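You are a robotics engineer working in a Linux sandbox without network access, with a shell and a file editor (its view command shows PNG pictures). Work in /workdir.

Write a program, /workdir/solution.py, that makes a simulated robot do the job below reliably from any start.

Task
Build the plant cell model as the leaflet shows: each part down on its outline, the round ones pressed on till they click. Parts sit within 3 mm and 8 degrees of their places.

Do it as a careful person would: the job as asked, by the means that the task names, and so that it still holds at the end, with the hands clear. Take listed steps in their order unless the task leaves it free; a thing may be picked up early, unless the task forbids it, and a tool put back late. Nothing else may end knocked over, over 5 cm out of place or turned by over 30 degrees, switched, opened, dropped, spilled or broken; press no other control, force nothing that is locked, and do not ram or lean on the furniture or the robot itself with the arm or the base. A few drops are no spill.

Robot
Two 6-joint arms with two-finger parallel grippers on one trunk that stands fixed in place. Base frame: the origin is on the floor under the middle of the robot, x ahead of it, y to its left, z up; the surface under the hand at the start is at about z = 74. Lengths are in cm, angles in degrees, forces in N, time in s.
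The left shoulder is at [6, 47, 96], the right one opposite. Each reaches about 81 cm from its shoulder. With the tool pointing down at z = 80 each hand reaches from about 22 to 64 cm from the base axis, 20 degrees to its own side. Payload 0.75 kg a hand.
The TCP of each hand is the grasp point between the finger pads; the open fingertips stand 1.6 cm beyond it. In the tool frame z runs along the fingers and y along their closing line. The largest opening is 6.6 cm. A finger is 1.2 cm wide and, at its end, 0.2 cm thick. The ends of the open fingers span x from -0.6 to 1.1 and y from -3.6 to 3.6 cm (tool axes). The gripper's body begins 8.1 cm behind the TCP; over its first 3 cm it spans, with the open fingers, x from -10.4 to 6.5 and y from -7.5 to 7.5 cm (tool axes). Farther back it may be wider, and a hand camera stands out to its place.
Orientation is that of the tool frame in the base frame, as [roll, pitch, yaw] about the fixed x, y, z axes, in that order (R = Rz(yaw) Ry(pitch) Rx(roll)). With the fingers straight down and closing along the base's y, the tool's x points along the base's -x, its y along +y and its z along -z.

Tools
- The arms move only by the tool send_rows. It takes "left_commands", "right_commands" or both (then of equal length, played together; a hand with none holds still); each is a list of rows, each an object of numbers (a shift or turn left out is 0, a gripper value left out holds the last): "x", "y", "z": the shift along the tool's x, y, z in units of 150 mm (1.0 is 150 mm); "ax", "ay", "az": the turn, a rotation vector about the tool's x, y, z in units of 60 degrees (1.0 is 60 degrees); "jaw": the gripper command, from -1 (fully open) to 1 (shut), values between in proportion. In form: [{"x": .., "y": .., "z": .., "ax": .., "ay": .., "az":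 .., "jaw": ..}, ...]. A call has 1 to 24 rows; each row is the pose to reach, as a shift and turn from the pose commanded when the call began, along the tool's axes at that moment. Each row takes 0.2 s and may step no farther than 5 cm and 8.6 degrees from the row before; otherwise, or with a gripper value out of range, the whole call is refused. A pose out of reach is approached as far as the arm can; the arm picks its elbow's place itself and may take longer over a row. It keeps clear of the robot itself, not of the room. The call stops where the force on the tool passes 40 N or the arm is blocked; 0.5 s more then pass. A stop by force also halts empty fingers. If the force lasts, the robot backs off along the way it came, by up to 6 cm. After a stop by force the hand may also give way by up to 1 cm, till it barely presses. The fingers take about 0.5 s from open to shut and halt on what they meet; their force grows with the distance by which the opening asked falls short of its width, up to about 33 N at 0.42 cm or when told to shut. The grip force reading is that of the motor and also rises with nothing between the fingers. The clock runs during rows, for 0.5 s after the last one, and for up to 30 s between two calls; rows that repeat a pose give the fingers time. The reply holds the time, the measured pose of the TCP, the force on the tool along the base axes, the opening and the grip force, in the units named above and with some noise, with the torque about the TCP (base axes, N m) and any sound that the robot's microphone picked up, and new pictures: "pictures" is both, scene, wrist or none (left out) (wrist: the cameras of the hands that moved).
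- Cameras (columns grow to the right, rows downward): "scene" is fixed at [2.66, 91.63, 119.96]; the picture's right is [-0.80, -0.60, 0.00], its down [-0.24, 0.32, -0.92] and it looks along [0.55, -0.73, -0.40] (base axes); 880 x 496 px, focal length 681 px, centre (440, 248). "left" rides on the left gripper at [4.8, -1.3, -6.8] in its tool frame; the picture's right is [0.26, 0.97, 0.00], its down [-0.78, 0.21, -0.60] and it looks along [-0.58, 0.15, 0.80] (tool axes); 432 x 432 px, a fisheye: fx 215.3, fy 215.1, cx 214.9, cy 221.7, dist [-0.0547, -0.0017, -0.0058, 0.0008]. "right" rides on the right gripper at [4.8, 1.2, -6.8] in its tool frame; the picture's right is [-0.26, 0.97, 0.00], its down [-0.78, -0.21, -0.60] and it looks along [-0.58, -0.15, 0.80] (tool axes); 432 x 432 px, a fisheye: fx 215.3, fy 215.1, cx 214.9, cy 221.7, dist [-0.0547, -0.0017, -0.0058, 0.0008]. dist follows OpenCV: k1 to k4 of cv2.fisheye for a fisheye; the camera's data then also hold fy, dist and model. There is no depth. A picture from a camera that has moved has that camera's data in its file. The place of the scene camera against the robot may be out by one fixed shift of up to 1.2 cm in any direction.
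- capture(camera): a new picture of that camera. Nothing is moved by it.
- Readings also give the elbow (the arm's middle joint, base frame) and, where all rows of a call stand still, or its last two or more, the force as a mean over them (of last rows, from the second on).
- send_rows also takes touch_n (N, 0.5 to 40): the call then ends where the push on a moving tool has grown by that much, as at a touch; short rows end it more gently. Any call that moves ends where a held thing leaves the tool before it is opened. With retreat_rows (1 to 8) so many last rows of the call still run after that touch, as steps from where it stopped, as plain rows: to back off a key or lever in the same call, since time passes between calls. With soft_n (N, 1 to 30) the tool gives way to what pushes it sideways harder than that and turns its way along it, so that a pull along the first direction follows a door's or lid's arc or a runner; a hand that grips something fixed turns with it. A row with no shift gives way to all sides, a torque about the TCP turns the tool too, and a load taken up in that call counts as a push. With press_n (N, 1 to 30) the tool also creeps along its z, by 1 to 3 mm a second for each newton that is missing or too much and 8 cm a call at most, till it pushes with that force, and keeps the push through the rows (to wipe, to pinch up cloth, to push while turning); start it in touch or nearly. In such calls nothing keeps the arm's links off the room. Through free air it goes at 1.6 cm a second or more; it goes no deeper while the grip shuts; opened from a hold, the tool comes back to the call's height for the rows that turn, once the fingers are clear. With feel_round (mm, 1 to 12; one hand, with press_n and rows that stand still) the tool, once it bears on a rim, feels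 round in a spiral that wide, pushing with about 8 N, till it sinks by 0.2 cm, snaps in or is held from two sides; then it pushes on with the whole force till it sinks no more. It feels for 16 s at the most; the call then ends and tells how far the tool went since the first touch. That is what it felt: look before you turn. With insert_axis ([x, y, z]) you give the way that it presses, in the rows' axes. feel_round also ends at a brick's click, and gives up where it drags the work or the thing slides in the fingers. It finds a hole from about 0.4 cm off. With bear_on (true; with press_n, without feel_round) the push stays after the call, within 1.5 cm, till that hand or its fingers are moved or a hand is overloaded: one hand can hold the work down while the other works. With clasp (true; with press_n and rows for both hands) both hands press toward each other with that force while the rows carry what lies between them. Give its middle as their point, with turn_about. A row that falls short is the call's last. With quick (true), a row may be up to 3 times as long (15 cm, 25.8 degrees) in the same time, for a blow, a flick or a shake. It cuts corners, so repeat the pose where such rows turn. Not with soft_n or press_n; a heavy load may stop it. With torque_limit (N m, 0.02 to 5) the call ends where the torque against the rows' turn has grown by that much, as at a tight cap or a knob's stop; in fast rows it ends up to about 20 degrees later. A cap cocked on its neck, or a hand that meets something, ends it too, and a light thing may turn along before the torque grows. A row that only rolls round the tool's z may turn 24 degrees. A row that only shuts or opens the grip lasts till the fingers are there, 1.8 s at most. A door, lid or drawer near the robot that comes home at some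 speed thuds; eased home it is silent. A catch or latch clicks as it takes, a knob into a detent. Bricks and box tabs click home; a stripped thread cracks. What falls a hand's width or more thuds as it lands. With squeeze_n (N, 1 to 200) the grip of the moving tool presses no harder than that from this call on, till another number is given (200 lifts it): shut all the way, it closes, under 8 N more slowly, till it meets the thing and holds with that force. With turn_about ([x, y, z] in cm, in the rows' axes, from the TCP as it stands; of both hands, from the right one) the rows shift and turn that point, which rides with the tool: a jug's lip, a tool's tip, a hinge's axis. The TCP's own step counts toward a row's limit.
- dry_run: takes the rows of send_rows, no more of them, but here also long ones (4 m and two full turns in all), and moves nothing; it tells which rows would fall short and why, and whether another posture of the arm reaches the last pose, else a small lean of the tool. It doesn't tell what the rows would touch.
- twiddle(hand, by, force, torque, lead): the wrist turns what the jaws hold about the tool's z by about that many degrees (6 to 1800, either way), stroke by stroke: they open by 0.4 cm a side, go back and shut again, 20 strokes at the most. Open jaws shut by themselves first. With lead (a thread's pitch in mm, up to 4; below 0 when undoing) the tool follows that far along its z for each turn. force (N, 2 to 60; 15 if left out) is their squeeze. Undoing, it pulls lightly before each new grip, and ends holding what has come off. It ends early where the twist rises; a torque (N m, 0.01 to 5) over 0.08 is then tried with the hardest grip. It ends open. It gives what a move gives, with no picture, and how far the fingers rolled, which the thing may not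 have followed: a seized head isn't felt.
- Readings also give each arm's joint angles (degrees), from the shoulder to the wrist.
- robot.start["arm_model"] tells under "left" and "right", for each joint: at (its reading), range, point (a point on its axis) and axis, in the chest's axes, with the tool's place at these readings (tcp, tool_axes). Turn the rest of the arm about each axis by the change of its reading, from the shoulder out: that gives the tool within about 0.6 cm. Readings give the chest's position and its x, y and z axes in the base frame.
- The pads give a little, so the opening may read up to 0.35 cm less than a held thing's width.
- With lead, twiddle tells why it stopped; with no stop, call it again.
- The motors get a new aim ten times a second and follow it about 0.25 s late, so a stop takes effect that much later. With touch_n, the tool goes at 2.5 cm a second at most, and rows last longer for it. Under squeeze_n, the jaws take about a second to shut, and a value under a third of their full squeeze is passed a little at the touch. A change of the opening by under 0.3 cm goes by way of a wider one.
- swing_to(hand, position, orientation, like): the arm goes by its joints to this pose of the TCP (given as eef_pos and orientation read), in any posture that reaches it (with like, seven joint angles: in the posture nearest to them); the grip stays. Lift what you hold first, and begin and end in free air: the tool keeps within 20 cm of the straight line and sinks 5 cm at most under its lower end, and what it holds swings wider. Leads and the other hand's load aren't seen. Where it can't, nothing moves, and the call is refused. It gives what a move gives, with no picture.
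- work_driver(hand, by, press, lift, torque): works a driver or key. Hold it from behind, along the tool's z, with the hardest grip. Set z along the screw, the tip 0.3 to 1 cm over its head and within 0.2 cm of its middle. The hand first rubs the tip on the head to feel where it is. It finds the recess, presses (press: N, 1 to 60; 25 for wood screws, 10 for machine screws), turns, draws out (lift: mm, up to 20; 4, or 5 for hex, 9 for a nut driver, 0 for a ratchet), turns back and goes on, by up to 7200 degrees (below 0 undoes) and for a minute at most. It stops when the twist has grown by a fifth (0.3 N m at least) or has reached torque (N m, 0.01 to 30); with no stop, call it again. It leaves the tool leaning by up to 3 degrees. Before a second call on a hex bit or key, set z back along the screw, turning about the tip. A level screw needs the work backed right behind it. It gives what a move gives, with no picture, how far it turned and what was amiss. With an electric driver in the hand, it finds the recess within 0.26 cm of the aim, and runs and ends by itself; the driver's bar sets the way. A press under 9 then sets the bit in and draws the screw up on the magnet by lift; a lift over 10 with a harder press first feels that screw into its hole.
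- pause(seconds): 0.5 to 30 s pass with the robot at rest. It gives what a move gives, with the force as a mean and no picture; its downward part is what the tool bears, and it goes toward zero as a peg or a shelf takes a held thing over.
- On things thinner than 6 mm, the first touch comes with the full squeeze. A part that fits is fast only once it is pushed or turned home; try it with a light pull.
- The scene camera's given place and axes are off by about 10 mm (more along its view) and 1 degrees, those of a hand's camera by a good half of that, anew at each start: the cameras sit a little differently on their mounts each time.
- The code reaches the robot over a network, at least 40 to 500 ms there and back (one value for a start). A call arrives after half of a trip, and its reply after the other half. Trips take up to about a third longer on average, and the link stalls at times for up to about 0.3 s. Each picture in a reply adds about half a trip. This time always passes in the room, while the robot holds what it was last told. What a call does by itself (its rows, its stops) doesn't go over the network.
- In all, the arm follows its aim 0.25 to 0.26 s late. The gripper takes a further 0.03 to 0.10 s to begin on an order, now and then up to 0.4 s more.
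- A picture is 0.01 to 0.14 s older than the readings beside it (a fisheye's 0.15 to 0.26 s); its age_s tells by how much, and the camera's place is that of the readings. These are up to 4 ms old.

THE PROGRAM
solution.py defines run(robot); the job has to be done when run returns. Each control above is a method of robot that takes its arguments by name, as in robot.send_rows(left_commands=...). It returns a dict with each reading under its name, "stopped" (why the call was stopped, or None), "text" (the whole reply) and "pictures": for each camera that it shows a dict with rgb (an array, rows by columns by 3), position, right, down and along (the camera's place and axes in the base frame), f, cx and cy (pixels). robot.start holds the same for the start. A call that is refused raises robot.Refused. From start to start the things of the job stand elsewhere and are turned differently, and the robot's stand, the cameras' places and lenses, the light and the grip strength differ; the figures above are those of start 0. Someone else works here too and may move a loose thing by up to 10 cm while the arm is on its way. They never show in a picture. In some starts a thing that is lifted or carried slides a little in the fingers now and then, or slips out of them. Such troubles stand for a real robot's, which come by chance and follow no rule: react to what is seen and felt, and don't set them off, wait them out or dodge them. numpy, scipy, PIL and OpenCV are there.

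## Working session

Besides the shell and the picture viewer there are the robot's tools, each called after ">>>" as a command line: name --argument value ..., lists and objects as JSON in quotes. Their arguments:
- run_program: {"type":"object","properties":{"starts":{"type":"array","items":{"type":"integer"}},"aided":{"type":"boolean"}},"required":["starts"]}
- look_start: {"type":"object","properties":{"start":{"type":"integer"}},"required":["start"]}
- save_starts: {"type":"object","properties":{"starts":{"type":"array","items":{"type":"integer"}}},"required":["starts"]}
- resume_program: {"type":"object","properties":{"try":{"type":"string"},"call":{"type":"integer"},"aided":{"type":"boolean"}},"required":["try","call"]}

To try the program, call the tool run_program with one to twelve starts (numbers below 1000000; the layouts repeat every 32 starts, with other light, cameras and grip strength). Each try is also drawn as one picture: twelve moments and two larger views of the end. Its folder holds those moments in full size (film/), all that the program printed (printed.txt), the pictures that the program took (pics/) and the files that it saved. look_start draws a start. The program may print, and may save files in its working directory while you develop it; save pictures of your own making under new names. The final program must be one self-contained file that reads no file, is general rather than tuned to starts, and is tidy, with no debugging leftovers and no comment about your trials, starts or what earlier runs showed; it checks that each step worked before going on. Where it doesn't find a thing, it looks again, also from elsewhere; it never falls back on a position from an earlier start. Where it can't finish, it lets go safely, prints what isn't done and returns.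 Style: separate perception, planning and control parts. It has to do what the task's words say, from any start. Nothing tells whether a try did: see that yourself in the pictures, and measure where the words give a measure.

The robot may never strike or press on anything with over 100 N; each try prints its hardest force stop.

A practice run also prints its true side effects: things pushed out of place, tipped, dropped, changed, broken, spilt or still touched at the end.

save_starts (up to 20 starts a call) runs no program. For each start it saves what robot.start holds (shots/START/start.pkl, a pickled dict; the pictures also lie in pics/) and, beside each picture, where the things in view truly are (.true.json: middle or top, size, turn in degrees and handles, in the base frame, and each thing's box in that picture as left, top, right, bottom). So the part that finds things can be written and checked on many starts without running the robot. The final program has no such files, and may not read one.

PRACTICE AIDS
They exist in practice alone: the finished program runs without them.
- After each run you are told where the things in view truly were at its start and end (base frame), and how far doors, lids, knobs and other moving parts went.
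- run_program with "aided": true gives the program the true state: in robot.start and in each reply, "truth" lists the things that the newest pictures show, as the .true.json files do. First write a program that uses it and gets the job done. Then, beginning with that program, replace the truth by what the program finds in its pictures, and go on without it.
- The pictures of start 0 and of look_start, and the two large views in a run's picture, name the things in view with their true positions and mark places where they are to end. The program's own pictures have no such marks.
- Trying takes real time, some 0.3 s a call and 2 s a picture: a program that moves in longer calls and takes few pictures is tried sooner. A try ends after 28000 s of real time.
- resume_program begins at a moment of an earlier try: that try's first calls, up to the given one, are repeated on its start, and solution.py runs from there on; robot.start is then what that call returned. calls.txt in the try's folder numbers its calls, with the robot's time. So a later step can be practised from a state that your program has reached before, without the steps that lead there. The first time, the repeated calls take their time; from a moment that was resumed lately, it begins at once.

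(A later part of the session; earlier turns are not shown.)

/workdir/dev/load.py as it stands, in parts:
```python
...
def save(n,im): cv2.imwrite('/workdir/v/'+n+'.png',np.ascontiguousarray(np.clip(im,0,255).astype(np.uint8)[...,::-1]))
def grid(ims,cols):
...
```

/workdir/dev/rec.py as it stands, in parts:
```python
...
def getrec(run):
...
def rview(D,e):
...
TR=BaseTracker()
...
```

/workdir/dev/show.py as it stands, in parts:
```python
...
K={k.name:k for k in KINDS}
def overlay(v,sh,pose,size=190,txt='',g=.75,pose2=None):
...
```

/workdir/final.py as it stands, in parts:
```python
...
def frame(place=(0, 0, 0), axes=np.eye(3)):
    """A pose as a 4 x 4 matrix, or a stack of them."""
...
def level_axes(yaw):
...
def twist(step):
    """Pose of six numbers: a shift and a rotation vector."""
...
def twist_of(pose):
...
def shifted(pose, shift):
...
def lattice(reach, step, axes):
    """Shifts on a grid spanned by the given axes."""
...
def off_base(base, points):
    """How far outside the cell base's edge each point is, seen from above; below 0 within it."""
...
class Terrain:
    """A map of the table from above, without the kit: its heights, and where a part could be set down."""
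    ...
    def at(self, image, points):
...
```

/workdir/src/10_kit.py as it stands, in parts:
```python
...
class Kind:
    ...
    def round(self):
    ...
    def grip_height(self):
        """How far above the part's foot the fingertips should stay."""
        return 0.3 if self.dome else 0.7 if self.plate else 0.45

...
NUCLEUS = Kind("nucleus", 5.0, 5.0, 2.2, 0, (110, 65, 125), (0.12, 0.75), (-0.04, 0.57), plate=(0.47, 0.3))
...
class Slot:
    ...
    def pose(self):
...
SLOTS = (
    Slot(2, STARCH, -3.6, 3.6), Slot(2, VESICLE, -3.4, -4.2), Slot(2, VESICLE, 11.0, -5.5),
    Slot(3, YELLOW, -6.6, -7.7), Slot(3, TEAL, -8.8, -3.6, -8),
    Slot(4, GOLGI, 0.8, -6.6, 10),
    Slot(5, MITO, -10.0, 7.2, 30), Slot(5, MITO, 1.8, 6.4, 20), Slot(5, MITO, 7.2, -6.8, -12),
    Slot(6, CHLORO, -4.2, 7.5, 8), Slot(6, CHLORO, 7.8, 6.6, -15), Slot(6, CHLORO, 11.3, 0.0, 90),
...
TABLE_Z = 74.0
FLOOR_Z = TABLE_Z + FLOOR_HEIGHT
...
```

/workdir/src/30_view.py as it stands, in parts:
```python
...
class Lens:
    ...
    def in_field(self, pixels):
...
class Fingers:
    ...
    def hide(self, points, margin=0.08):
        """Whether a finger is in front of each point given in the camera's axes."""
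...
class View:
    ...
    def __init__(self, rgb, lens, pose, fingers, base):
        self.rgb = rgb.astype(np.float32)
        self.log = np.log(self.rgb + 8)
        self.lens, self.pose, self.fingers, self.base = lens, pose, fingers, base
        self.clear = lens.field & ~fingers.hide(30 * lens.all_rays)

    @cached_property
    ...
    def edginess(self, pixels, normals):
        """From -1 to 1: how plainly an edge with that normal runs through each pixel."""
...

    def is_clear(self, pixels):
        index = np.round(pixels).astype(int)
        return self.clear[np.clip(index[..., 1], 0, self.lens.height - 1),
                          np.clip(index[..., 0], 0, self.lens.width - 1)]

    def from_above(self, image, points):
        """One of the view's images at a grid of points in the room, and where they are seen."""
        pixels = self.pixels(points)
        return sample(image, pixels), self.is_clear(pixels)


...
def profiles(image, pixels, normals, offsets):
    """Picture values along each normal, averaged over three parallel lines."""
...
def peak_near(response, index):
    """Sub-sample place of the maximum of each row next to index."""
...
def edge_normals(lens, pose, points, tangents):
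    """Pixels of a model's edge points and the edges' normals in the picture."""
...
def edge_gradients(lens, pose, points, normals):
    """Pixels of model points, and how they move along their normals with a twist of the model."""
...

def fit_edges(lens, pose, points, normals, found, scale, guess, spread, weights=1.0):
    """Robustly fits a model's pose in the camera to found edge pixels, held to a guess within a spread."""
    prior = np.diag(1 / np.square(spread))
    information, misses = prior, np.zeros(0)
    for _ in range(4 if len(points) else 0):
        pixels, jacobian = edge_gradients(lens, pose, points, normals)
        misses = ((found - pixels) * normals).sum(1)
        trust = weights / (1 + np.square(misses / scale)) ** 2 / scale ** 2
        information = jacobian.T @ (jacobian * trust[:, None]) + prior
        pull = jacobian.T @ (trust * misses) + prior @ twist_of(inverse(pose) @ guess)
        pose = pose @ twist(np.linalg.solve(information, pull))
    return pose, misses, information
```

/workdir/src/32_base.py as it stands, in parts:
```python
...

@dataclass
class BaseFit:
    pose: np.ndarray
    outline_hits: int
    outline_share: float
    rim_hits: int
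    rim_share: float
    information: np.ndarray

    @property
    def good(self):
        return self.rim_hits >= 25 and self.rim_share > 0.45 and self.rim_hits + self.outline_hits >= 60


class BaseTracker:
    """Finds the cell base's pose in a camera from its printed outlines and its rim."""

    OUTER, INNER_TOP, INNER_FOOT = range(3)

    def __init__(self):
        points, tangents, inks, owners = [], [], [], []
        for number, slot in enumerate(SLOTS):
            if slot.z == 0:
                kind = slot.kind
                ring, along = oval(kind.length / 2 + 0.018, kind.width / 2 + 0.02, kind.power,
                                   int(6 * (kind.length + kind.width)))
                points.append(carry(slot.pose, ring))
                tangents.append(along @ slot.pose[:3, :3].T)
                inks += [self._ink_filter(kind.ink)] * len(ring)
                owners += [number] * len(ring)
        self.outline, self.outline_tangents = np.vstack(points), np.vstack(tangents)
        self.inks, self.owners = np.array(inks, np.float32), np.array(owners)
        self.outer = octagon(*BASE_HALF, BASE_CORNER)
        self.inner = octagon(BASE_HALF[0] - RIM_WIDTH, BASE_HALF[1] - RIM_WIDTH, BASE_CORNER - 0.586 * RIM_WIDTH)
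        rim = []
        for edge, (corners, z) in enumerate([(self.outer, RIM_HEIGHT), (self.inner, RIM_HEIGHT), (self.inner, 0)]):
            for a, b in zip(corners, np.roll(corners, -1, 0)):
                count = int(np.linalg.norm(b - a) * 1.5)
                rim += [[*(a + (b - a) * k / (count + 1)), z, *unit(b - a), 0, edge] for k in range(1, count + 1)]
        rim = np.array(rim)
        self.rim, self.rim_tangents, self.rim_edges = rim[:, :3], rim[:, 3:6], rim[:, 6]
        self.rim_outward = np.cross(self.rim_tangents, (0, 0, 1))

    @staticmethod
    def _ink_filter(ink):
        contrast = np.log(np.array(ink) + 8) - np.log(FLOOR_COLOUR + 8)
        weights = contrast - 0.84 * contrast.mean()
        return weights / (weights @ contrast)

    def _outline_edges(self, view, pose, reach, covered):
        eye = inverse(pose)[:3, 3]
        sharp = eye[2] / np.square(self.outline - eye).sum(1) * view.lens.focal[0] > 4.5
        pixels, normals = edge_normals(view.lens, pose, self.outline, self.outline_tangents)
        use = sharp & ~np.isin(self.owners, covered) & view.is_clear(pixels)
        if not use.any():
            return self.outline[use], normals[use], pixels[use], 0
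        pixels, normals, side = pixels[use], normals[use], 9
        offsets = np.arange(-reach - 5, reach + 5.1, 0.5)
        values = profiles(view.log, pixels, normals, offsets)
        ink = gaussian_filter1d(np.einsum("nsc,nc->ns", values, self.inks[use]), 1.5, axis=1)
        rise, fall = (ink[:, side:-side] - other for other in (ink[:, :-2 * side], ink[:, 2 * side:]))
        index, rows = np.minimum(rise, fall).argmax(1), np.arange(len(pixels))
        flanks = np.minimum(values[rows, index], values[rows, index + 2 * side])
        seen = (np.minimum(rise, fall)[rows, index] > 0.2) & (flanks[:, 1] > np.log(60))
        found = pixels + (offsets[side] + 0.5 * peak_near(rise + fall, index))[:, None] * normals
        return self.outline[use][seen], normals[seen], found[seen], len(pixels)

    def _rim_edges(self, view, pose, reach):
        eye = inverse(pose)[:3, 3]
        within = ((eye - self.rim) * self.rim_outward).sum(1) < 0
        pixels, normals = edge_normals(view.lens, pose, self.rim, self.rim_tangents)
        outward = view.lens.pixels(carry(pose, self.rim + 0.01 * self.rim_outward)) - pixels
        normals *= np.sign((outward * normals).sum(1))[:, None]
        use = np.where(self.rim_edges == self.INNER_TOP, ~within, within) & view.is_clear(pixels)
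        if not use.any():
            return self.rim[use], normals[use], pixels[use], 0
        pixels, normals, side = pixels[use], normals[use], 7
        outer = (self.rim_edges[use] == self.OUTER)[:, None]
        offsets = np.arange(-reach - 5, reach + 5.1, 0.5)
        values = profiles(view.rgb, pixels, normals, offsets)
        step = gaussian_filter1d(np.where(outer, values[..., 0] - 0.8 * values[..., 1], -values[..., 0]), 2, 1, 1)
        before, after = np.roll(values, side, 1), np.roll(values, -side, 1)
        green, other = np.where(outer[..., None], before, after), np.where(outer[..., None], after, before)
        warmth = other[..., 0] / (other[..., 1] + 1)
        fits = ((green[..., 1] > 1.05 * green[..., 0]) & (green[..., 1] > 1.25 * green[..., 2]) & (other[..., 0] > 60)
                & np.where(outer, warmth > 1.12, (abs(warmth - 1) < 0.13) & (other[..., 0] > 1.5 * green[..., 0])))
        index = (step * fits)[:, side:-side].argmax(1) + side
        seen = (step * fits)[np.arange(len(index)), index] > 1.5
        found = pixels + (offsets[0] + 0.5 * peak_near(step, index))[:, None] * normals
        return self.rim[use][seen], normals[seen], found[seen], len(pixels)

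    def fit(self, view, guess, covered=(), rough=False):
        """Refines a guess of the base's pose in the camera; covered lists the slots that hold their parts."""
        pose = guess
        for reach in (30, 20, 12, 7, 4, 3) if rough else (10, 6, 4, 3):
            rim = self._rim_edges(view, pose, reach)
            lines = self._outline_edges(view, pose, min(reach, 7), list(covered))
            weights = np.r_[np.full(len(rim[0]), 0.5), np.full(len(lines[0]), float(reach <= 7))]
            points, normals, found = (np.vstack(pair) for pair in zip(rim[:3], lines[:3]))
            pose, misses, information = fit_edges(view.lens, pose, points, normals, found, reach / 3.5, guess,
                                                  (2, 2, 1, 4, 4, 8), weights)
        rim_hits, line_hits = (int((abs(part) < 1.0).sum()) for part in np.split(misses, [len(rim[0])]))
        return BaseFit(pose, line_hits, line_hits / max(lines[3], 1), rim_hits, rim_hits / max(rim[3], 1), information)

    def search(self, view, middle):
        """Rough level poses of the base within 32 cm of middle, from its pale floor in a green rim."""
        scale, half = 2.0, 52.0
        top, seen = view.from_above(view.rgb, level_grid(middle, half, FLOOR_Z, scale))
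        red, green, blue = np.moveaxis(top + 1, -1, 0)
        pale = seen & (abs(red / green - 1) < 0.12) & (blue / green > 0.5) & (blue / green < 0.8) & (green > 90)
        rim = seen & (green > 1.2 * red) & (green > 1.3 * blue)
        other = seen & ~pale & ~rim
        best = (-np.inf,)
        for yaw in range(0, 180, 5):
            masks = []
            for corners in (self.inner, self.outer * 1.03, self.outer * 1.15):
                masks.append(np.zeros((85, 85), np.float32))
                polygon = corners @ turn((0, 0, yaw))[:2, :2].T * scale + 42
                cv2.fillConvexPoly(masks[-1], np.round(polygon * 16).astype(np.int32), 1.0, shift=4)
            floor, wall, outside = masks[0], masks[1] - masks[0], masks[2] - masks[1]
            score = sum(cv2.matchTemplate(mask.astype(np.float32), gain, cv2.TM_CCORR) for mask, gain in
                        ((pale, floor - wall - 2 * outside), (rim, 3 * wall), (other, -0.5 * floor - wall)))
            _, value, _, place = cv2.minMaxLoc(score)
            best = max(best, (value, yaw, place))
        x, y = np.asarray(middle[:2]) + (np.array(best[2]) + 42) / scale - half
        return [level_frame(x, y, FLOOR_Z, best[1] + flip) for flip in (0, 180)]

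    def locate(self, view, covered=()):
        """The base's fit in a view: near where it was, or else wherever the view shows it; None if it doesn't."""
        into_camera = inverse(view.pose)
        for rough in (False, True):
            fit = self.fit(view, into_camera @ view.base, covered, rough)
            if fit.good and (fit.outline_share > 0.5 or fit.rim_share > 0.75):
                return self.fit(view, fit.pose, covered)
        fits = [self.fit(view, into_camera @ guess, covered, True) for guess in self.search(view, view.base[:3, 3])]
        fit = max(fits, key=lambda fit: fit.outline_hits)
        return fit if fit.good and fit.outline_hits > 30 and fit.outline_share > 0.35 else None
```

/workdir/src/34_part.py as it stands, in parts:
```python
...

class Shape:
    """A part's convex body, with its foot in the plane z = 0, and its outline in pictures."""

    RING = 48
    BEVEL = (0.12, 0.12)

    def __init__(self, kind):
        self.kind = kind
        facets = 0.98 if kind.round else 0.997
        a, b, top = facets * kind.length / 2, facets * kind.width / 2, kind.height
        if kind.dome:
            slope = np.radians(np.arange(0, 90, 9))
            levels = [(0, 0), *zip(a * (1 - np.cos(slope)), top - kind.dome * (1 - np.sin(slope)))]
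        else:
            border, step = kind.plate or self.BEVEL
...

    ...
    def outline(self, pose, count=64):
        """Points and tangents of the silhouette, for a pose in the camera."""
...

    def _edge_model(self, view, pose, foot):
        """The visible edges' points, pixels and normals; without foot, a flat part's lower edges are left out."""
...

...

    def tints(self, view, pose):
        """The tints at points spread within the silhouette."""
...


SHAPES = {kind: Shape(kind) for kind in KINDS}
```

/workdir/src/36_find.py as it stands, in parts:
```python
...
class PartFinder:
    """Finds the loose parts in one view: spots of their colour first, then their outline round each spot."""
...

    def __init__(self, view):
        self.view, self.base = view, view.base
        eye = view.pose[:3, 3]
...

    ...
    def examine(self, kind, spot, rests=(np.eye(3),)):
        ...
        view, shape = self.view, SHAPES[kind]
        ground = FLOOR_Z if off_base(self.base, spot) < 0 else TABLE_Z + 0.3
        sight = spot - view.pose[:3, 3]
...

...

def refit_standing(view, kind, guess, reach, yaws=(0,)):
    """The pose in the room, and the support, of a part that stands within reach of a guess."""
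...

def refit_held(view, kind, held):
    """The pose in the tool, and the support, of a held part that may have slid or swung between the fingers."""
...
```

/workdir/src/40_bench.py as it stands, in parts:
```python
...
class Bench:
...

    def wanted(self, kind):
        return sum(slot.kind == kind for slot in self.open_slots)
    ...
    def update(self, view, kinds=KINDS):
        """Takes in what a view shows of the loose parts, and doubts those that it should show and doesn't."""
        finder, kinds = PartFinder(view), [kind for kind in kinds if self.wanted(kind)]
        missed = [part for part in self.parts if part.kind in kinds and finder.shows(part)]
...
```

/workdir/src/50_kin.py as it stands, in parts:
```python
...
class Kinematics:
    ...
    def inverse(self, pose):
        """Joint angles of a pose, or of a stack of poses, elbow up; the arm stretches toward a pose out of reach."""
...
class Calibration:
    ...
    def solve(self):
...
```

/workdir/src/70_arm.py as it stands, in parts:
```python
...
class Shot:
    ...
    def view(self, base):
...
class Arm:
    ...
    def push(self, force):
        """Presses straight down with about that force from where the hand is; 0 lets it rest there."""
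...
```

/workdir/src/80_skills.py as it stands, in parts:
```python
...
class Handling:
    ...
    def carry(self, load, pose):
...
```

```bash
cd /workdir
cd dev; cat > s1.py <<'EOF'
from rec import *
def refit2(view, kind, guess, reach, yaws, ground):
    shape, into = SHAPES[kind], inverse(view.pose)
    sight = guess[:3,3]+(0,0,kind.height/2)-view.pose[:3,3]
    best=[]
    for dz in (-.5,-.25,0,.25,.5):
        g=shifted(guess, sight*(ground+dz-guess[2,3])/sight[2])
        poses=[into@g@frame(axes=level_axes(y)) for y in ((0,) if kind.round else yaws)]
        rough,sc=shape.search(view,poses,lattice(reach,0.12,guess[:3,:2].T@view.pose[:3,:3]))
        fit=shape.fit(view,rough,(0.4,0.4,0.15,0.3,0.3,6))
        P=view.pose@fit.pose
        best.append((fit.support,sc,P[2,3]-ground,P))
    return best
for run in ('008_start4','008_start11','008_start12','008_start2'):
    D=getrec(run); E=[]
    for e in D['views']:
        if e['by'][0] not in('_surround','_check_grip'): continue
        n=[n for n in e['notes'] if n[0]=='standing'][0]; k=K[n[1]]
        t=min([t for t in e['truth'] if k.name in t['name']],key=lambda t:np.linalg.norm(np.array(t['centre'])-n[2][:3,3]))
        if t['tilt']>3: continue
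        v=rview(D,e); gz=t['foot_top_z'][0]
        B=refit2(v,k,n[2],.7,(-6,0,6) if e['by'][0]=='_surround' else range(-8,32,4),gz)
        b=max(B,key=lambda b:b[0]+b[1]-.05*(b[2]/.3)**2)
        E.append((n[3][2,3]-gz,b[2]))
        if abs(n[3][2,3]-gz-b[2])>.1 or b[0]<.75: print(run[4:],e['n'],k.name[:6],f"old {n[3][2,3]-gz:.2f} {n[4]:.2f} new {b[2]:.2f} {b[0]:.2f} |",*[f"{x[2]:.2f}:{x[0]:.2f}/{x[1]:.2f}" for x in B])
    print(np.mean(E,0),np.std(E,0))
EOF
time python3 s1.py
```

```text
start4 70 starch old -0.51 0.47 new 0.28 0.80 | -0.66:0.56/1.21 -0.12:0.56/1.21 0.24:0.70/1.13 0.28:0.80/1.11 0.35:0.86/0.98
start4 72 starch old -0.57 0.45 new 0.23 0.75 | -0.56:0.45/1.19 -0.13:0.62/1.19 0.20:0.72/1.14 0.23:0.75/1.12 0.27:0.77/1.02
start4 74 starch old -0.65 0.59 new 0.24 0.77 | -0.63:0.58/1.23 -0.08:0.56/1.20 0.24:0.77/1.15 0.27:0.77/1.12 0.30:0.73/1.01
start4 80 starch old -0.14 0.58 new 0.28 0.77 | -0.64:0.55/1.21 -0.13:0.59/1.18 0.18:0.69/1.15 0.28:0.77/1.13 0.35:0.86/1.04
start4 82 starch old 0.11 0.68 new 0.22 0.76 | -0.52:0.62/0.93 -0.20:0.63/0.90 0.22:0.76/0.87 0.29:0.72/0.85 0.35:0.76/0.79
start4 182 vesicl old -0.09 0.81 new 0.19 0.81 | -0.41:0.72/1.26 -0.22:0.77/1.25 0.19:0.81/1.23 0.28:0.86/1.18 0.35:0.88/1.10
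start4 186 vesicl old -0.20 0.90 new -0.35 0.97 | -0.35:0.97/0.96 -0.25:0.97/0.93 0.22:0.89/0.90 0.28:0.91/0.84 0.25:0.70/0.80
start4 270 teal r old -0.30 0.70 new 0.10 0.94 | -0.34:0.66/1.41 -0.22:0.75/1.44 0.01:0.76/1.40 0.10:0.94/1.29 0.11:0.94/1.18
start4 272 teal r old -0.28 0.75 new 0.13 0.96 | -0.34:0.67/1.19 -0.25:0.72/1.21 -0.22:0.66/1.13 0.13:0.96/1.01 0.14:0.98/0.98
start4 342 mitoch old -0.44 0.65 new -0.00 0.81 | -0.06:0.80/0.96 -0.03:0.81/0.99 -0.00:0.81/1.05 0.02:0.79/1.01 0.04:0.79/0.87
start4 344 mitoch old -0.48 0.71 new -0.01 0.86 | -0.48:0.68/0.99 -0.02:0.86/1.05 -0.01:0.86/1.07 0.01:0.85/1.04 0.18:0.50/0.81
start4 346 mitoch old -0.45 0.54 new 0.04 0.93 | -0.47:0.54/0.84 -0.25:0.64/0.80 0.04:0.93/0.76 0.08:0.93/0.67 0.39:0.47/0.62
start4 404 chloro old -0.10 0.65 new 0.05 1.00 | -0.42:0.71/1.24 -0.13:0.65/1.12 -0.10:0.65/1.07 0.05:1.00/1.00 0.06:1.00/0.87
start4 449 nucleu old -0.60 0.52 new 0.29 0.95 | -0.60:0.51/1.17 -0.41:0.38/1.20 0.29:0.92/1.16 0.29:0.95/1.35 0.30:0.96/1.25
start4 451 nucleu old -0.57 0.56 new 0.32 0.96 | -0.56:0.55/1.15 -0.51:0.52/1.15 0.11:0.62/1.13 0.32:0.96/1.30 0.33:0.97/1.23
start4 453 nucleu old -0.58 0.53 new 0.28 0.95 | -0.58:0.53/1.04 -0.41:0.41/1.04 0.28:0.94/0.99 0.28:0.95/1.16 0.30:0.96/1.07
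[-0.14  0.07] [0.24 0.14]
start11 306 nucleu old -0.35 0.40 new 0.30 0.93 | -0.68:0.51/1.04 -0.35:0.40/1.11 0.02:0.48/1.07 0.30:0.93/1.33 0.30:0.93/1.12
start11 308 nucleu old -0.34 0.41 new 0.29 0.95 | -0.70:0.54/1.02 -0.15:0.48/1.12 0.00:0.49/1.04 0.29:0.95/1.24 0.29:0.95/1.09
start11 310 nucleu old -0.34 0.36 new 0.31 0.96 | -0.66:0.49/0.95 -0.34:0.36/0.98 0.11:0.54/0.95 0.31:0.96/1.16 0.31:0.96/0.99
start11 318 nucleu old -0.53 0.41 new 0.29 0.96 | -0.53:0.41/1.00 -0.34:0.38/0.94 0.01:0.56/1.05 0.29:0.96/1.29 0.52:0.40/1.12
start11 320 nucleu old -0.54 0.46 new 0.28 0.98 | -0.53:0.47/1.01 -0.35:0.44/1.07 0.27:0.98/1.07 0.28:0.98/1.29 0.45:0.49/1.07
start11 322 nucleu old -0.49 0.47 new 0.32 0.96 | -0.48:0.46/0.91 -0.33:0.43/0.93 0.00:0.51/0.88 0.32:0.96/1.03 0.33:0.96/0.97
[0.   0.12] [0.23 0.14]
start12 60 starch old 0.38 0.71 new -0.06 0.78 | -0.59:0.58/0.49 -0.15:0.78/0.46 -0.06:0.78/0.48 0.32:0.65/0.49 0.42:0.77/0.48
[0.16 0.06] [0.17 0.15]
[0.08 0.08] [0.05 0.05]
real	0m28.378s
user	0m26.816s
sys	0m1.744s
```

```bash
cd /workdir/dev; cat > s2.py <<'EOF'
from rec import *
exec(open('s1.py').read().split('for run in')[0])
ims=[]
for run,ns in (('008_start4',(449,453,70)),('008_start11',(306,322)),('008_start12',(60,))):
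    D=getrec(run)
    for n in ns:
        e=D['byn'][n]; no=[n for n in e['notes'] if n[0]=='standing'][0]; k=K[no[1]]; v=rview(D,e)
        B=refit2(v,k,no[2],.7,(0,),74.6 if k is NUCLEUS or n==70 else 74.0); b=max(B,key=lambda b:b[0]-.05*(b[2]/.3)**2)
        ims.append(overlay(v,SHAPES[k],inverse(v.pose)@b[3],480,f"{n} {b[2]:.2f}",g=.6))
save('r',grid(ims,3))
print([t for t in D['byn'][60]['truth'] if 'nucleus' in t['name']])
EOF
python3 s2.py
```

```text
[{'name': 'purple nucleus', 'centre': [67.0, 32.4, 75.4], 'size': [5.0, 5.0, 2.9], 'yaw': -168.0, 'tilt': 0, 'foot_top_z': [74.0, 76.9]}]
```

View /workdir/v/r.png

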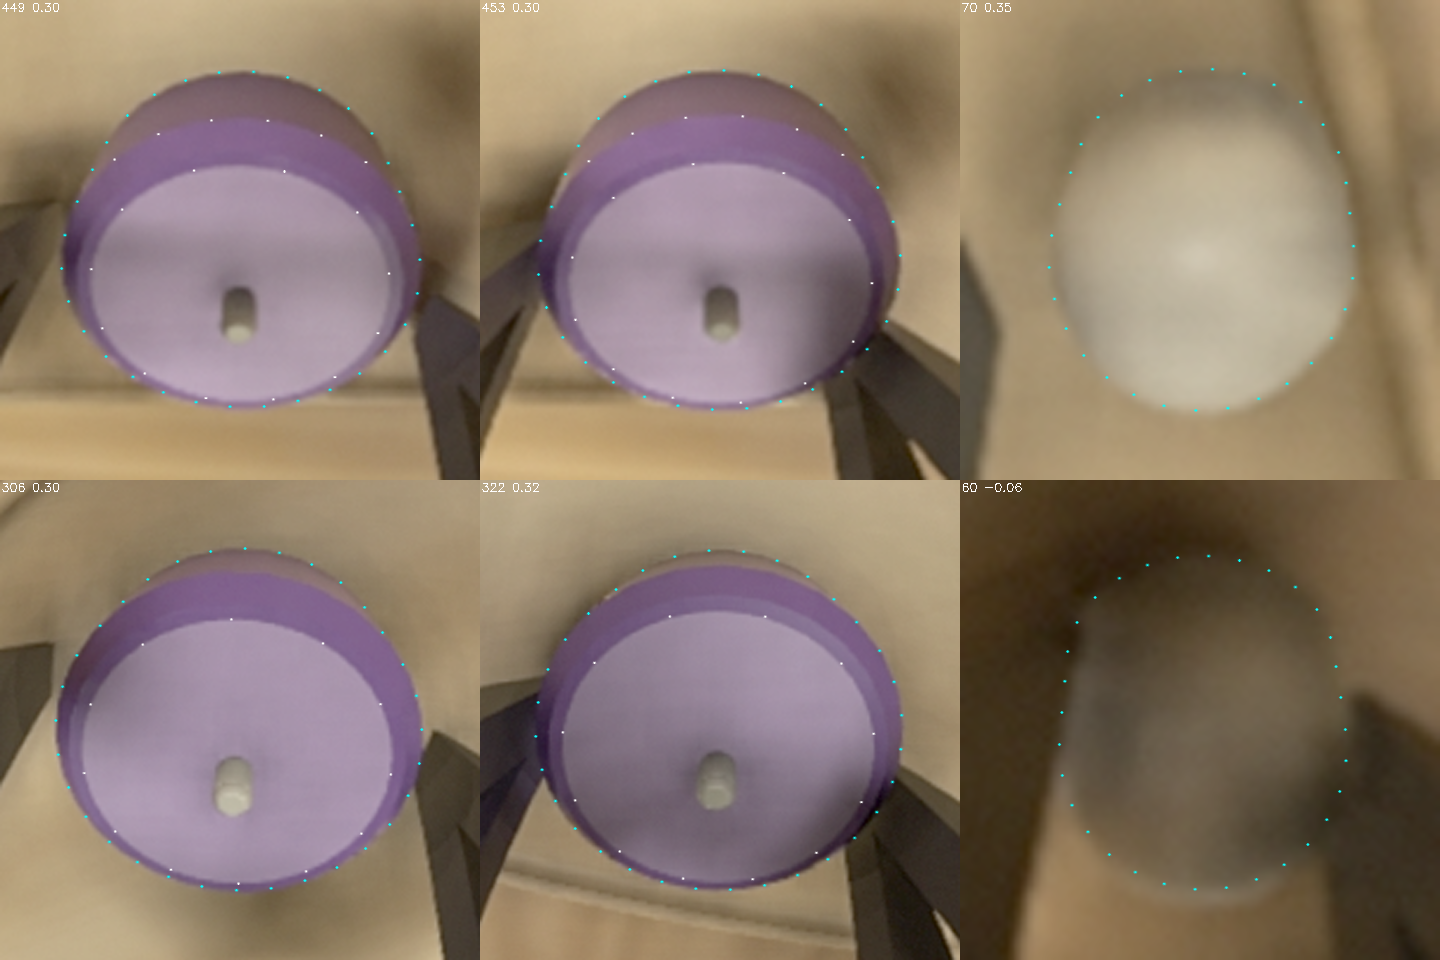

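```bash
cd /workdir; python3 - <<'EOF'
import re
def sub(f,a,b,cnt=1):
    s=open(f).read(); assert a in s,(f,a); open(f,'w').write(s.replace(a,b,cnt))
sub('src/10_kit.py','return 0.3 if self.dome else 0.7 if self.plate else 0.45','return 0.45 if self.dome else 0.8 if self.plate else 0.65')
sub('src/34_part.py','facets = 0.98 if kind.round else 0.997','facets = 0.98 if kind.dome else 0.997')
# standing refit
s=open('src/36_find.py').read()
a=s.index('def refit_standing'); b=s.index('def refit_held')
s=s[:a].rstrip()+'''


def refit_standing(view, kind, guess, reach, yaws=(0,), depths=(-0.25, 0, 0.25, 0.5)):
    """The pose in the room, and the support, of a part that stands within reach of a guess, at about its height."""
    shape, into_camera = SHAPES[kind], inverse(view.pose)
    sight = carry(guess, (0, 0, kind.height / 2)) - view.pose[:3, 3]
    shifts, results = lattice(reach, 0.12, guess[:3, :2].T @ view.pose[:3, :3]), []
    for depth in depths:
        seen = into_camera @ shifted(guess, sight * depth / sight[2])
        rough, score = shape.search(view, seen @ frame(axes=level_axes((0,) if kind.round else yaws)), shifts)
        fit = shape.fit(view, rough, (0.4, 0.4, 0.15, 0.3, 0.3, 6))
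        pose = view.pose @ fit.pose
        results.append((fit.support + 0.3 * score - 0.4 * (pose[2, 3] - guess[2, 3] - 0.1) ** 2, pose, fit.support))
    return max(results, key=lambda result: result[0])[1:]


'''+s[b:]
open('src/36_find.py','w').write(s)
sub('src/36_find.py','''    def __init__(self, view):
        self.view, self.base = view, view.base''','''    def __init__(self, view, ground):
        self.view, self.base, self.ground = view, view.base, ground''')
sub('src/36_find.py',"ground = FLOOR_Z if off_base(self.base, spot) < 0 else TABLE_Z + 0.3","ground = self.ground(spot)")
sub('src/40_bench.py',"PartFinder(view),","PartFinder(view, self.ground),")
sub('src/40_bench.py','''    def wanted(''','''    def ground(self, point):
        """The height at which a part would stand at that point."""
        if off_base(self.base, point) < 0:
            return FLOOR_Z
        if self.terrain is None:
            return TABLE_Z + Terrain.TRAY_FLOOR / 2
        return min(self.terrain.at(self.terrain.heights, point), TABLE_Z + Terrain.TRAY_FLOOR)

    def wanted(''')
EOF
cat dev/p5.py | head -30; grep -n "PartFinder" dev/*.py
```

```text
from show import *
EE=pickle.load(open('items.pkl','rb')); ims=[]; TP=[]; FP=[]; t0=time.time(); nv=0
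tag=sys.argv[1]
for s in S7:
    got={}
    for e in EE:
        if e['s']!=s or e['tag']!=tag: continue
        v=eview(e); B=e['G'][e['h']]@level_frame(*e['base']['centre'][:2],76,e['base']['yaw']); F=PartFinder(v).find(KINDS,.2); nv+=1
        for n,P,t in e['parts']:
            if tag=='survey' or t['centre']==e['thing']['centre']: got.setdefault((n,tuple(t['centre'])),[])
        for p in F:
            m=[(n,tuple(t['centre'])) for n,P,t in e['parts'] if n==p.kind.name and np.linalg.norm(P[:2,3]-p.pose[:2,3])<1.8]
            if m:
                TP.append(p.sureness)
                if m[0] in got: got[m[0]].append(round(float(p.sureness),2))
            elif p.pose[0,3]<80:
                FP.append(p.sureness); ims.append((p.sureness,overlay(v,SHAPES[p.kind],inverse(v.pose)@p.pose,150,f"{s} {p.kind.name[:7]} {p.sureness:.2f} {p.pose[0,3]:.0f},{p.pose[1,3]:.0f}")))
    print(s,len(got),[(k,x) for k,x in got.items() if max(x+[0])<.72])
print('TP',len(TP),np.percentile(TP,[2,5,10,25,50]),'FP',np.sort(FP)[::-1][:20],(time.time()-t0)/nv)
save('a',grid([i for _,i in sorted(ims,key=lambda x:-x[0])][:36]+[np.zeros((150,150,3),np.uint8)],12))
dev/p5.py:8:        v=eview(e); B=e['G'][e['h']]@level_frame(*e['base']['centre'][:2],76,e['base']['yaw']); F=PartFinder(v).find(KINDS,.2); nv+=1
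dev/p6.py:9:        B=e['G'][e['h']]@level_frame(*e['base']['centre'][:2],76,e['base']['yaw']); F=PartFinder(v)
dev/p8.py:5:    v=eview(e); F=PartFinder(v)
```

```bash
cd /workdir; cat > dev/ed.py <<'EOF'
def sub(f,a,b,cnt=1):
    f='/workdir/'+f; s=open(f).read(); assert a in s,(f,a); open(f,'w').write(s.replace(a,b,cnt))
def between(f,a,b,new):
    f='/workdir/'+f; s=open(f).read(); i=s.index(a); j=len(s) if b is None else s.index(b,i); open(f,'w').write(s[:i]+new+s[j:])
EOF
cd dev; python3 - <<'EOF'
from ed import *
between('src/34_part.py','    def _edge_model','    def search','''    def measure(self, view, pose, reach, foot=True):
        """The visible edges, sought within a reach in pixels; without foot, a flat part's lower edges are left out."""
        points, tangents = self.edges(pose)
        pixels, normals = edge_normals(view.lens, pose, points, tangents)
        use = view.is_clear(pixels) | (view.lens.in_field(pixels) & view.before_fingers(pixels, carry(pose, points)))
        if not foot and not self.kind.dome:
            use &= points[:, 2] > 0.5
        points, pixels, normals = points[use], pixels[use], normals[use]
        if not use.any():
            return Edges(points, normals, pixels, np.zeros(0))
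        offsets = np.arange(-reach - 3, reach + 3.1, 0.5)
        steepness = np.linalg.norm(gaussian_filter1d(profiles(view.rgb, pixels, normals, offsets), 1.5, 1, 1), axis=2)
        match = view.edginess(pixels + offsets[:, None, None] * normals, normals).T
        merit = np.sqrt(steepness) * np.maximum(match, 0) * np.exp(-0.3 * np.square(offsets / reach))
        index = merit[:, 6:-6].argmax(1) + 6
        found = pixels + (offsets[0] + 0.5 * peak_near(steepness, index))[:, None] * normals
        return Edges(points, normals, found, np.clip(match[np.arange(len(index)), index], 0, 1) ** 2)

''')
between('src/34_part.py','    def fit(','    def tints','''    def fit(self, view, guess, spread, foot=True):
        """Refines a pose in the camera that is good to a few pixels, held to the guess within a spread."""
        pose = guess
        for reach in (3.5, 2.5, 1.5, 1.5):
            edges = self.measure(view, pose, reach, foot)
            pose, hits = fit_edges(view.lens, pose, edges, reach / 2.2, guess, spread)
        clear = view.is_clear(edges.found)
        return Fit(pose, int((hits & clear).sum()), max(clear.sum(), 20))

''')
between('src/34_part.py','@dataclass\nclass PartFit','class Shape','')
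between('src/30_view.py','def fit_edges',None,'''@dataclass
class Edges:
    """Points on a model's edges, their normals in a picture, where it shows them, and with what weight."""
    points: np.ndarray
    normals: np.ndarray
    found: np.ndarray
    weights: np.ndarray

    @staticmethod
    def join(groups):
        return Edges(*map(np.concatenate, zip(*((one.points, one.normals, one.found, one.weights) for one in groups))))


@dataclass
class Fit:
    """A model's pose in the camera, and how many of its visible edge points lie on edges."""
    pose: np.ndarray
    hits: int
    visible: int

    @property
    def support(self):
        return self.hits / max(self.visible, 1)


def fit_edges(lens, pose, edges, scale, guess, spread):
    """Robustly fits a pose in the camera to edges, held to a guess within a spread; tells which edges it meets."""
    prior, misses = np.diag(1 / np.square(spread)), np.full(len(edges.points), np.inf)
    for _ in range(4 if len(edges.points) >= 8 else 0):
        pixels, jacobian = edge_gradients(lens, pose, edges.points, edges.normals)
        misses = ((edges.found - pixels) * edges.normals).sum(1)
        trust = edges.weights / (1 + np.square(misses / scale)) ** 2 / scale ** 2
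        pull = jacobian.T @ (trust * misses) + prior @ twist_of(inverse(pose) @ guess)
        pose = pose @ twist(np.linalg.solve(jacobian.T @ (jacobian * trust[:, None]) + prior, pull))
    return pose, (abs(misses) < 1.0) & (edges.weights > 0.09)
''')
sub('src/30_view.py','''        self.clear = lens.field & ~fingers.hide(30 * lens.all_rays)
''','''        self.finger_mask = fingers.hide(30 * lens.all_rays)
        self.clear = lens.field & ~self.finger_mask
''')
between('src/30_view.py','    def is_clear','    def from_above','''    def _look_up(self, mask, pixels):
        index = np.round(pixels).astype(int)
        return mask[np.clip(index[..., 1], 0, self.lens.height - 1), np.clip(index[..., 0], 0, self.lens.width - 1)]

    def is_clear(self, pixels):
        return self._look_up(self.clear, pixels)

    def before_fingers(self, pixels, points):
        """Whether points in the camera's axes, at those pixels, stand out against a finger behind them."""
        return self._look_up(self.finger_mask, pixels) & ~self.fingers.hide(points)

    def cover(self, points):
        """Marks as hidden all that lies behind a convex body, given by points in the room."""
        mask = np.zeros(self.clear.shape, np.uint8)
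        cv2.fillConvexPoly(mask, cv2.convexHull(np.round(self.pixels(points)).astype(np.int32)), 1)
        self.clear &= cv2.dilate(mask, np.ones((7, 7))) == 0

''')
f='src/32_base.py'
between(f,'@dataclass\nclass BaseFit','class BaseTracker','')
sub(f,'from its printed outlines and its rim','from its rim, its printed outlines and the parts that sit on it')
sub(f,'''~np.isin(self.owners, covered) & view.is_clear(pixels)
        if not use.any():
            return self.outline[use], normals[use], pixels[use], 0''','''~np.isin(self.owners, [SLOTS.index(slot) for slot in placed]) & view.is_clear(pixels)
        if not use.any():
            return Edges(self.outline[use], normals[use], pixels[use], np.zeros(0))''')
sub(f,'pose, reach, covered):','pose, reach, placed):')
sub(f,'return self.outline[use][seen], normals[seen], found[seen], len(pixels)','return Edges(self.outline[use], normals, found, 1.0 * seen)')
sub(f,'return self.rim[use], normals[use], pixels[use], 0','return Edges(self.rim[use], normals[use], pixels[use], np.zeros(0))')
sub(f,'return self.rim[use][seen], normals[seen], found[seen], len(pixels)','return Edges(self.rim[use], normals, found, 0.5 * seen)')
between(f,'    def fit(','    def search','''    @staticmethod
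    def _part_edges(view, pose, reach, slot):
        edges = SHAPES[slot.kind].measure(view, pose @ slot.pose, reach, foot=False)
        share = np.clip(8 / np.linalg.norm((pose @ slot.pose)[:3, 3]), 0.25, 1) ** 2
        step = 1 if share > 0.5 else 2 if share > 0.2 else 4
        return Edges(carry(slot.pose, edges.points[::step]), edges.normals[::step], edges.found[::step],
                     0.4 * edges.weights[::step])

    def fit(self, view, guess, placed, rough=False):
        """Refines a guess of the base's pose in the camera; placed lists the slots that hold their parts."""
        pose = guess
        for reach in (30, 20, 12, 7, 4, 3, 2) if rough else (10, 6, 4, 3, 2):
            groups = [self._rim_edges(view, pose, reach)]
            groups += [self._outline_edges(view, pose, min(reach, 7), placed)] if reach <= 10 else []
            groups += [self._part_edges(view, pose, reach, slot) for slot in placed if reach <= 4]
            pose, hits = fit_edges(view.lens, pose, Edges.join(groups), max(reach, 3) / 3.5, guess, (2, 2, 1, 4, 4, 8))
        return Fit(pose, int(hits.sum()), len(hits))

''')
between(f,'    def locate',None,'''    def discover(self, view, placed):
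        """The base's fit wherever a view shows it plainly enough to tell which way round it lies, or None."""
        guesses = inverse(view.pose) @ self.search(view, view.base[:3, 3])
        worse, fit = sorted((self.fit(view, guess, placed, True) for guess in guesses), key=lambda fit: fit.hits)
        return fit if fit.support > 0.5 and fit.hits > max(worse.hits + 25, 80) else None

    def locate(self, view, placed):
        """The base's fit in a view: near where it was, or else wherever the view shows it; None if it doesn't."""
        for rough in (False, True):
            fit = self.fit(view, inverse(view.pose) @ view.base, placed, rough)
            if fit.support > 0.55 and fit.hits > 60:
                return self.fit(view, fit.pose, placed)
        return self.discover(view, placed)
''')
between('src/40_bench.py','    @property\n    def covered','    def ground','')
EOF
cat > b1.py <<'EOF'
from rec import *
for run in sys.argv[1:]:
    D=getrec(run); out=[]; t0=time.time(); held=None
    for e in D['views']:
        bn=[n for n in e['notes'] if n[0]=='base']
        if not bn: continue
        v=rview(D,e); placed=[SLOTS[i] for i in e['placed']]
        hn=[n for n in e['notes'] if n[0]=='held']
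        if hn: v.cover(carry(v.pose@inverse(v.fingers.mount)@hn[0][3],SHAPES[K[hn[0][1]]].cloud))
        f=TR.locate(v,placed)
        if f is None: out.append(f"{e['n']}:NONE"); continue
        tcp=(inverse(v.fingers.mount)@(0.3,0,3,1))
        d=(inverse(f.pose)@tcp-inverse(bn[0][1])@tcp)[:3]
        out.append(f"{e['n']}:{f.hits}/{f.support:.2f}"+(f"{d}" if abs(d).max()>.06 else ''))
    print(run,*out,(time.time()-t0)/len(out))
EOF
python3 b1.py 008_start11 008_start4
```

```text
008_start11 20:NONE 23:600/0.96 25:674/0.95 27:567/0.91 29:534/0.97 31:662/0.99 35:629/1.00 37:702/0.97 39:586/0.96 41:530/0.98 43:699/0.99 56:491/0.98 58:449/0.97 63:526/0.95 87:350/0.93 89:263/0.88 91:273/0.87 96:400/0.93 108:259/0.94 110:194/0.93 115:268/0.91 124:367/0.89 126:314/0.86 128:326/0.86 130:312/0.85 136:451/0.92 144:333/0.94 146:287/0.87 148:314/0.91 150:287/0.89 156:430/0.91 167:335/0.87 169:305/0.86 175:428/0.90 186:172/0.91 188:139/0.95 194:207/0.90 204:229/0.84 206:177/0.79 208:179/0.80 210:181/0.80 216:283/0.89 225:311/0.92 227:311/0.90 229:316/0.90 235:360/0.91 244:258/0.86 246:234/0.85 248:212/0.83 250:239/0.88 256:299/0.86 265:278/0.92 267:215/0.87 269:211/0.86 271:210/0.85 277:313/0.91 289:256/0.91 291:230/0.90 293:246/0.90 299:283/0.89 324:200/0.85 326:204/0.88 328:207/0.84 336:187/0.80 338:192/0.86 340:164/0.83 345:260/0.81 347:262/0.82 349:264/0.82 354:267/0.82 356:263/0.81 358:261/0.81 365:291/0.80 0.3638802848450125
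008_start4 20:NONE 23:457/0.87 25:400/0.87 27:570/0.90 29:264/0.87 31:607/0.95 35:583/0.92 37:579/0.83 39:565/0.89 41:543/0.99 43:682/0.97 57:314/0.85 65:417/0.86 84:395/0.96 86:272/0.92 88:277/0.90 90:274/0.91 95:282/0.92 97:272/0.90 105:277/0.91 107:278/0.91 115:277/0.91 117:266/0.91 119:254/0.90 126:355/0.86 139:371/0.99 141:309/0.97 143:311/0.97 145:315/0.98 150:254/0.91 152:258/0.92 157:251/0.92 159:276/0.96 161:261/0.91 166:256/0.93 168:259/0.93 170:267/0.91 177:346/0.91 189:366/1.00 191:300/0.99 198:402/0.95 211:162/0.82 213:148/0.85 215:160/0.85 217:143/0.78 225:160/0.81 227:158/0.81 229:164/0.80 238:240/0.80 253:359/0.84 255:324/0.84 257:334/0.84 259:343/0.84 265:429/0.88 274:310/0.89 276:302/0.85 282:394/0.92 291:309/0.85 293:265/0.83 295:275/0.82 301:365/0.82 313:254/0.87 315:172/0.90 321:266/0.86 329:310/0.85 331:270/0.85 337:331/0.85 348:307/0.88 350:249/0.81 352:256/0.76 358:331/0.86 368:299/0.85 370:280/0.85 372:283/0.86 378:325/0.83 389:288/0.84 391:252/0.86 397:304/0.84 406:237/0.86 408:196/0.90 410:242/0.86 412:243/0.86 418:273/0.90 433:244/0.82 435:229/0.83 437:227/0.80 443:278/0.82 455:267/0.81 457:271/0.79 465:273/0.77 467:262/0.76 475:273/0.81 477:226/0.76 479:236/0.80 484:233/0.78 486:248/0.82 488:239/0.80 495:291/0.76 0.2968142300235982
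```

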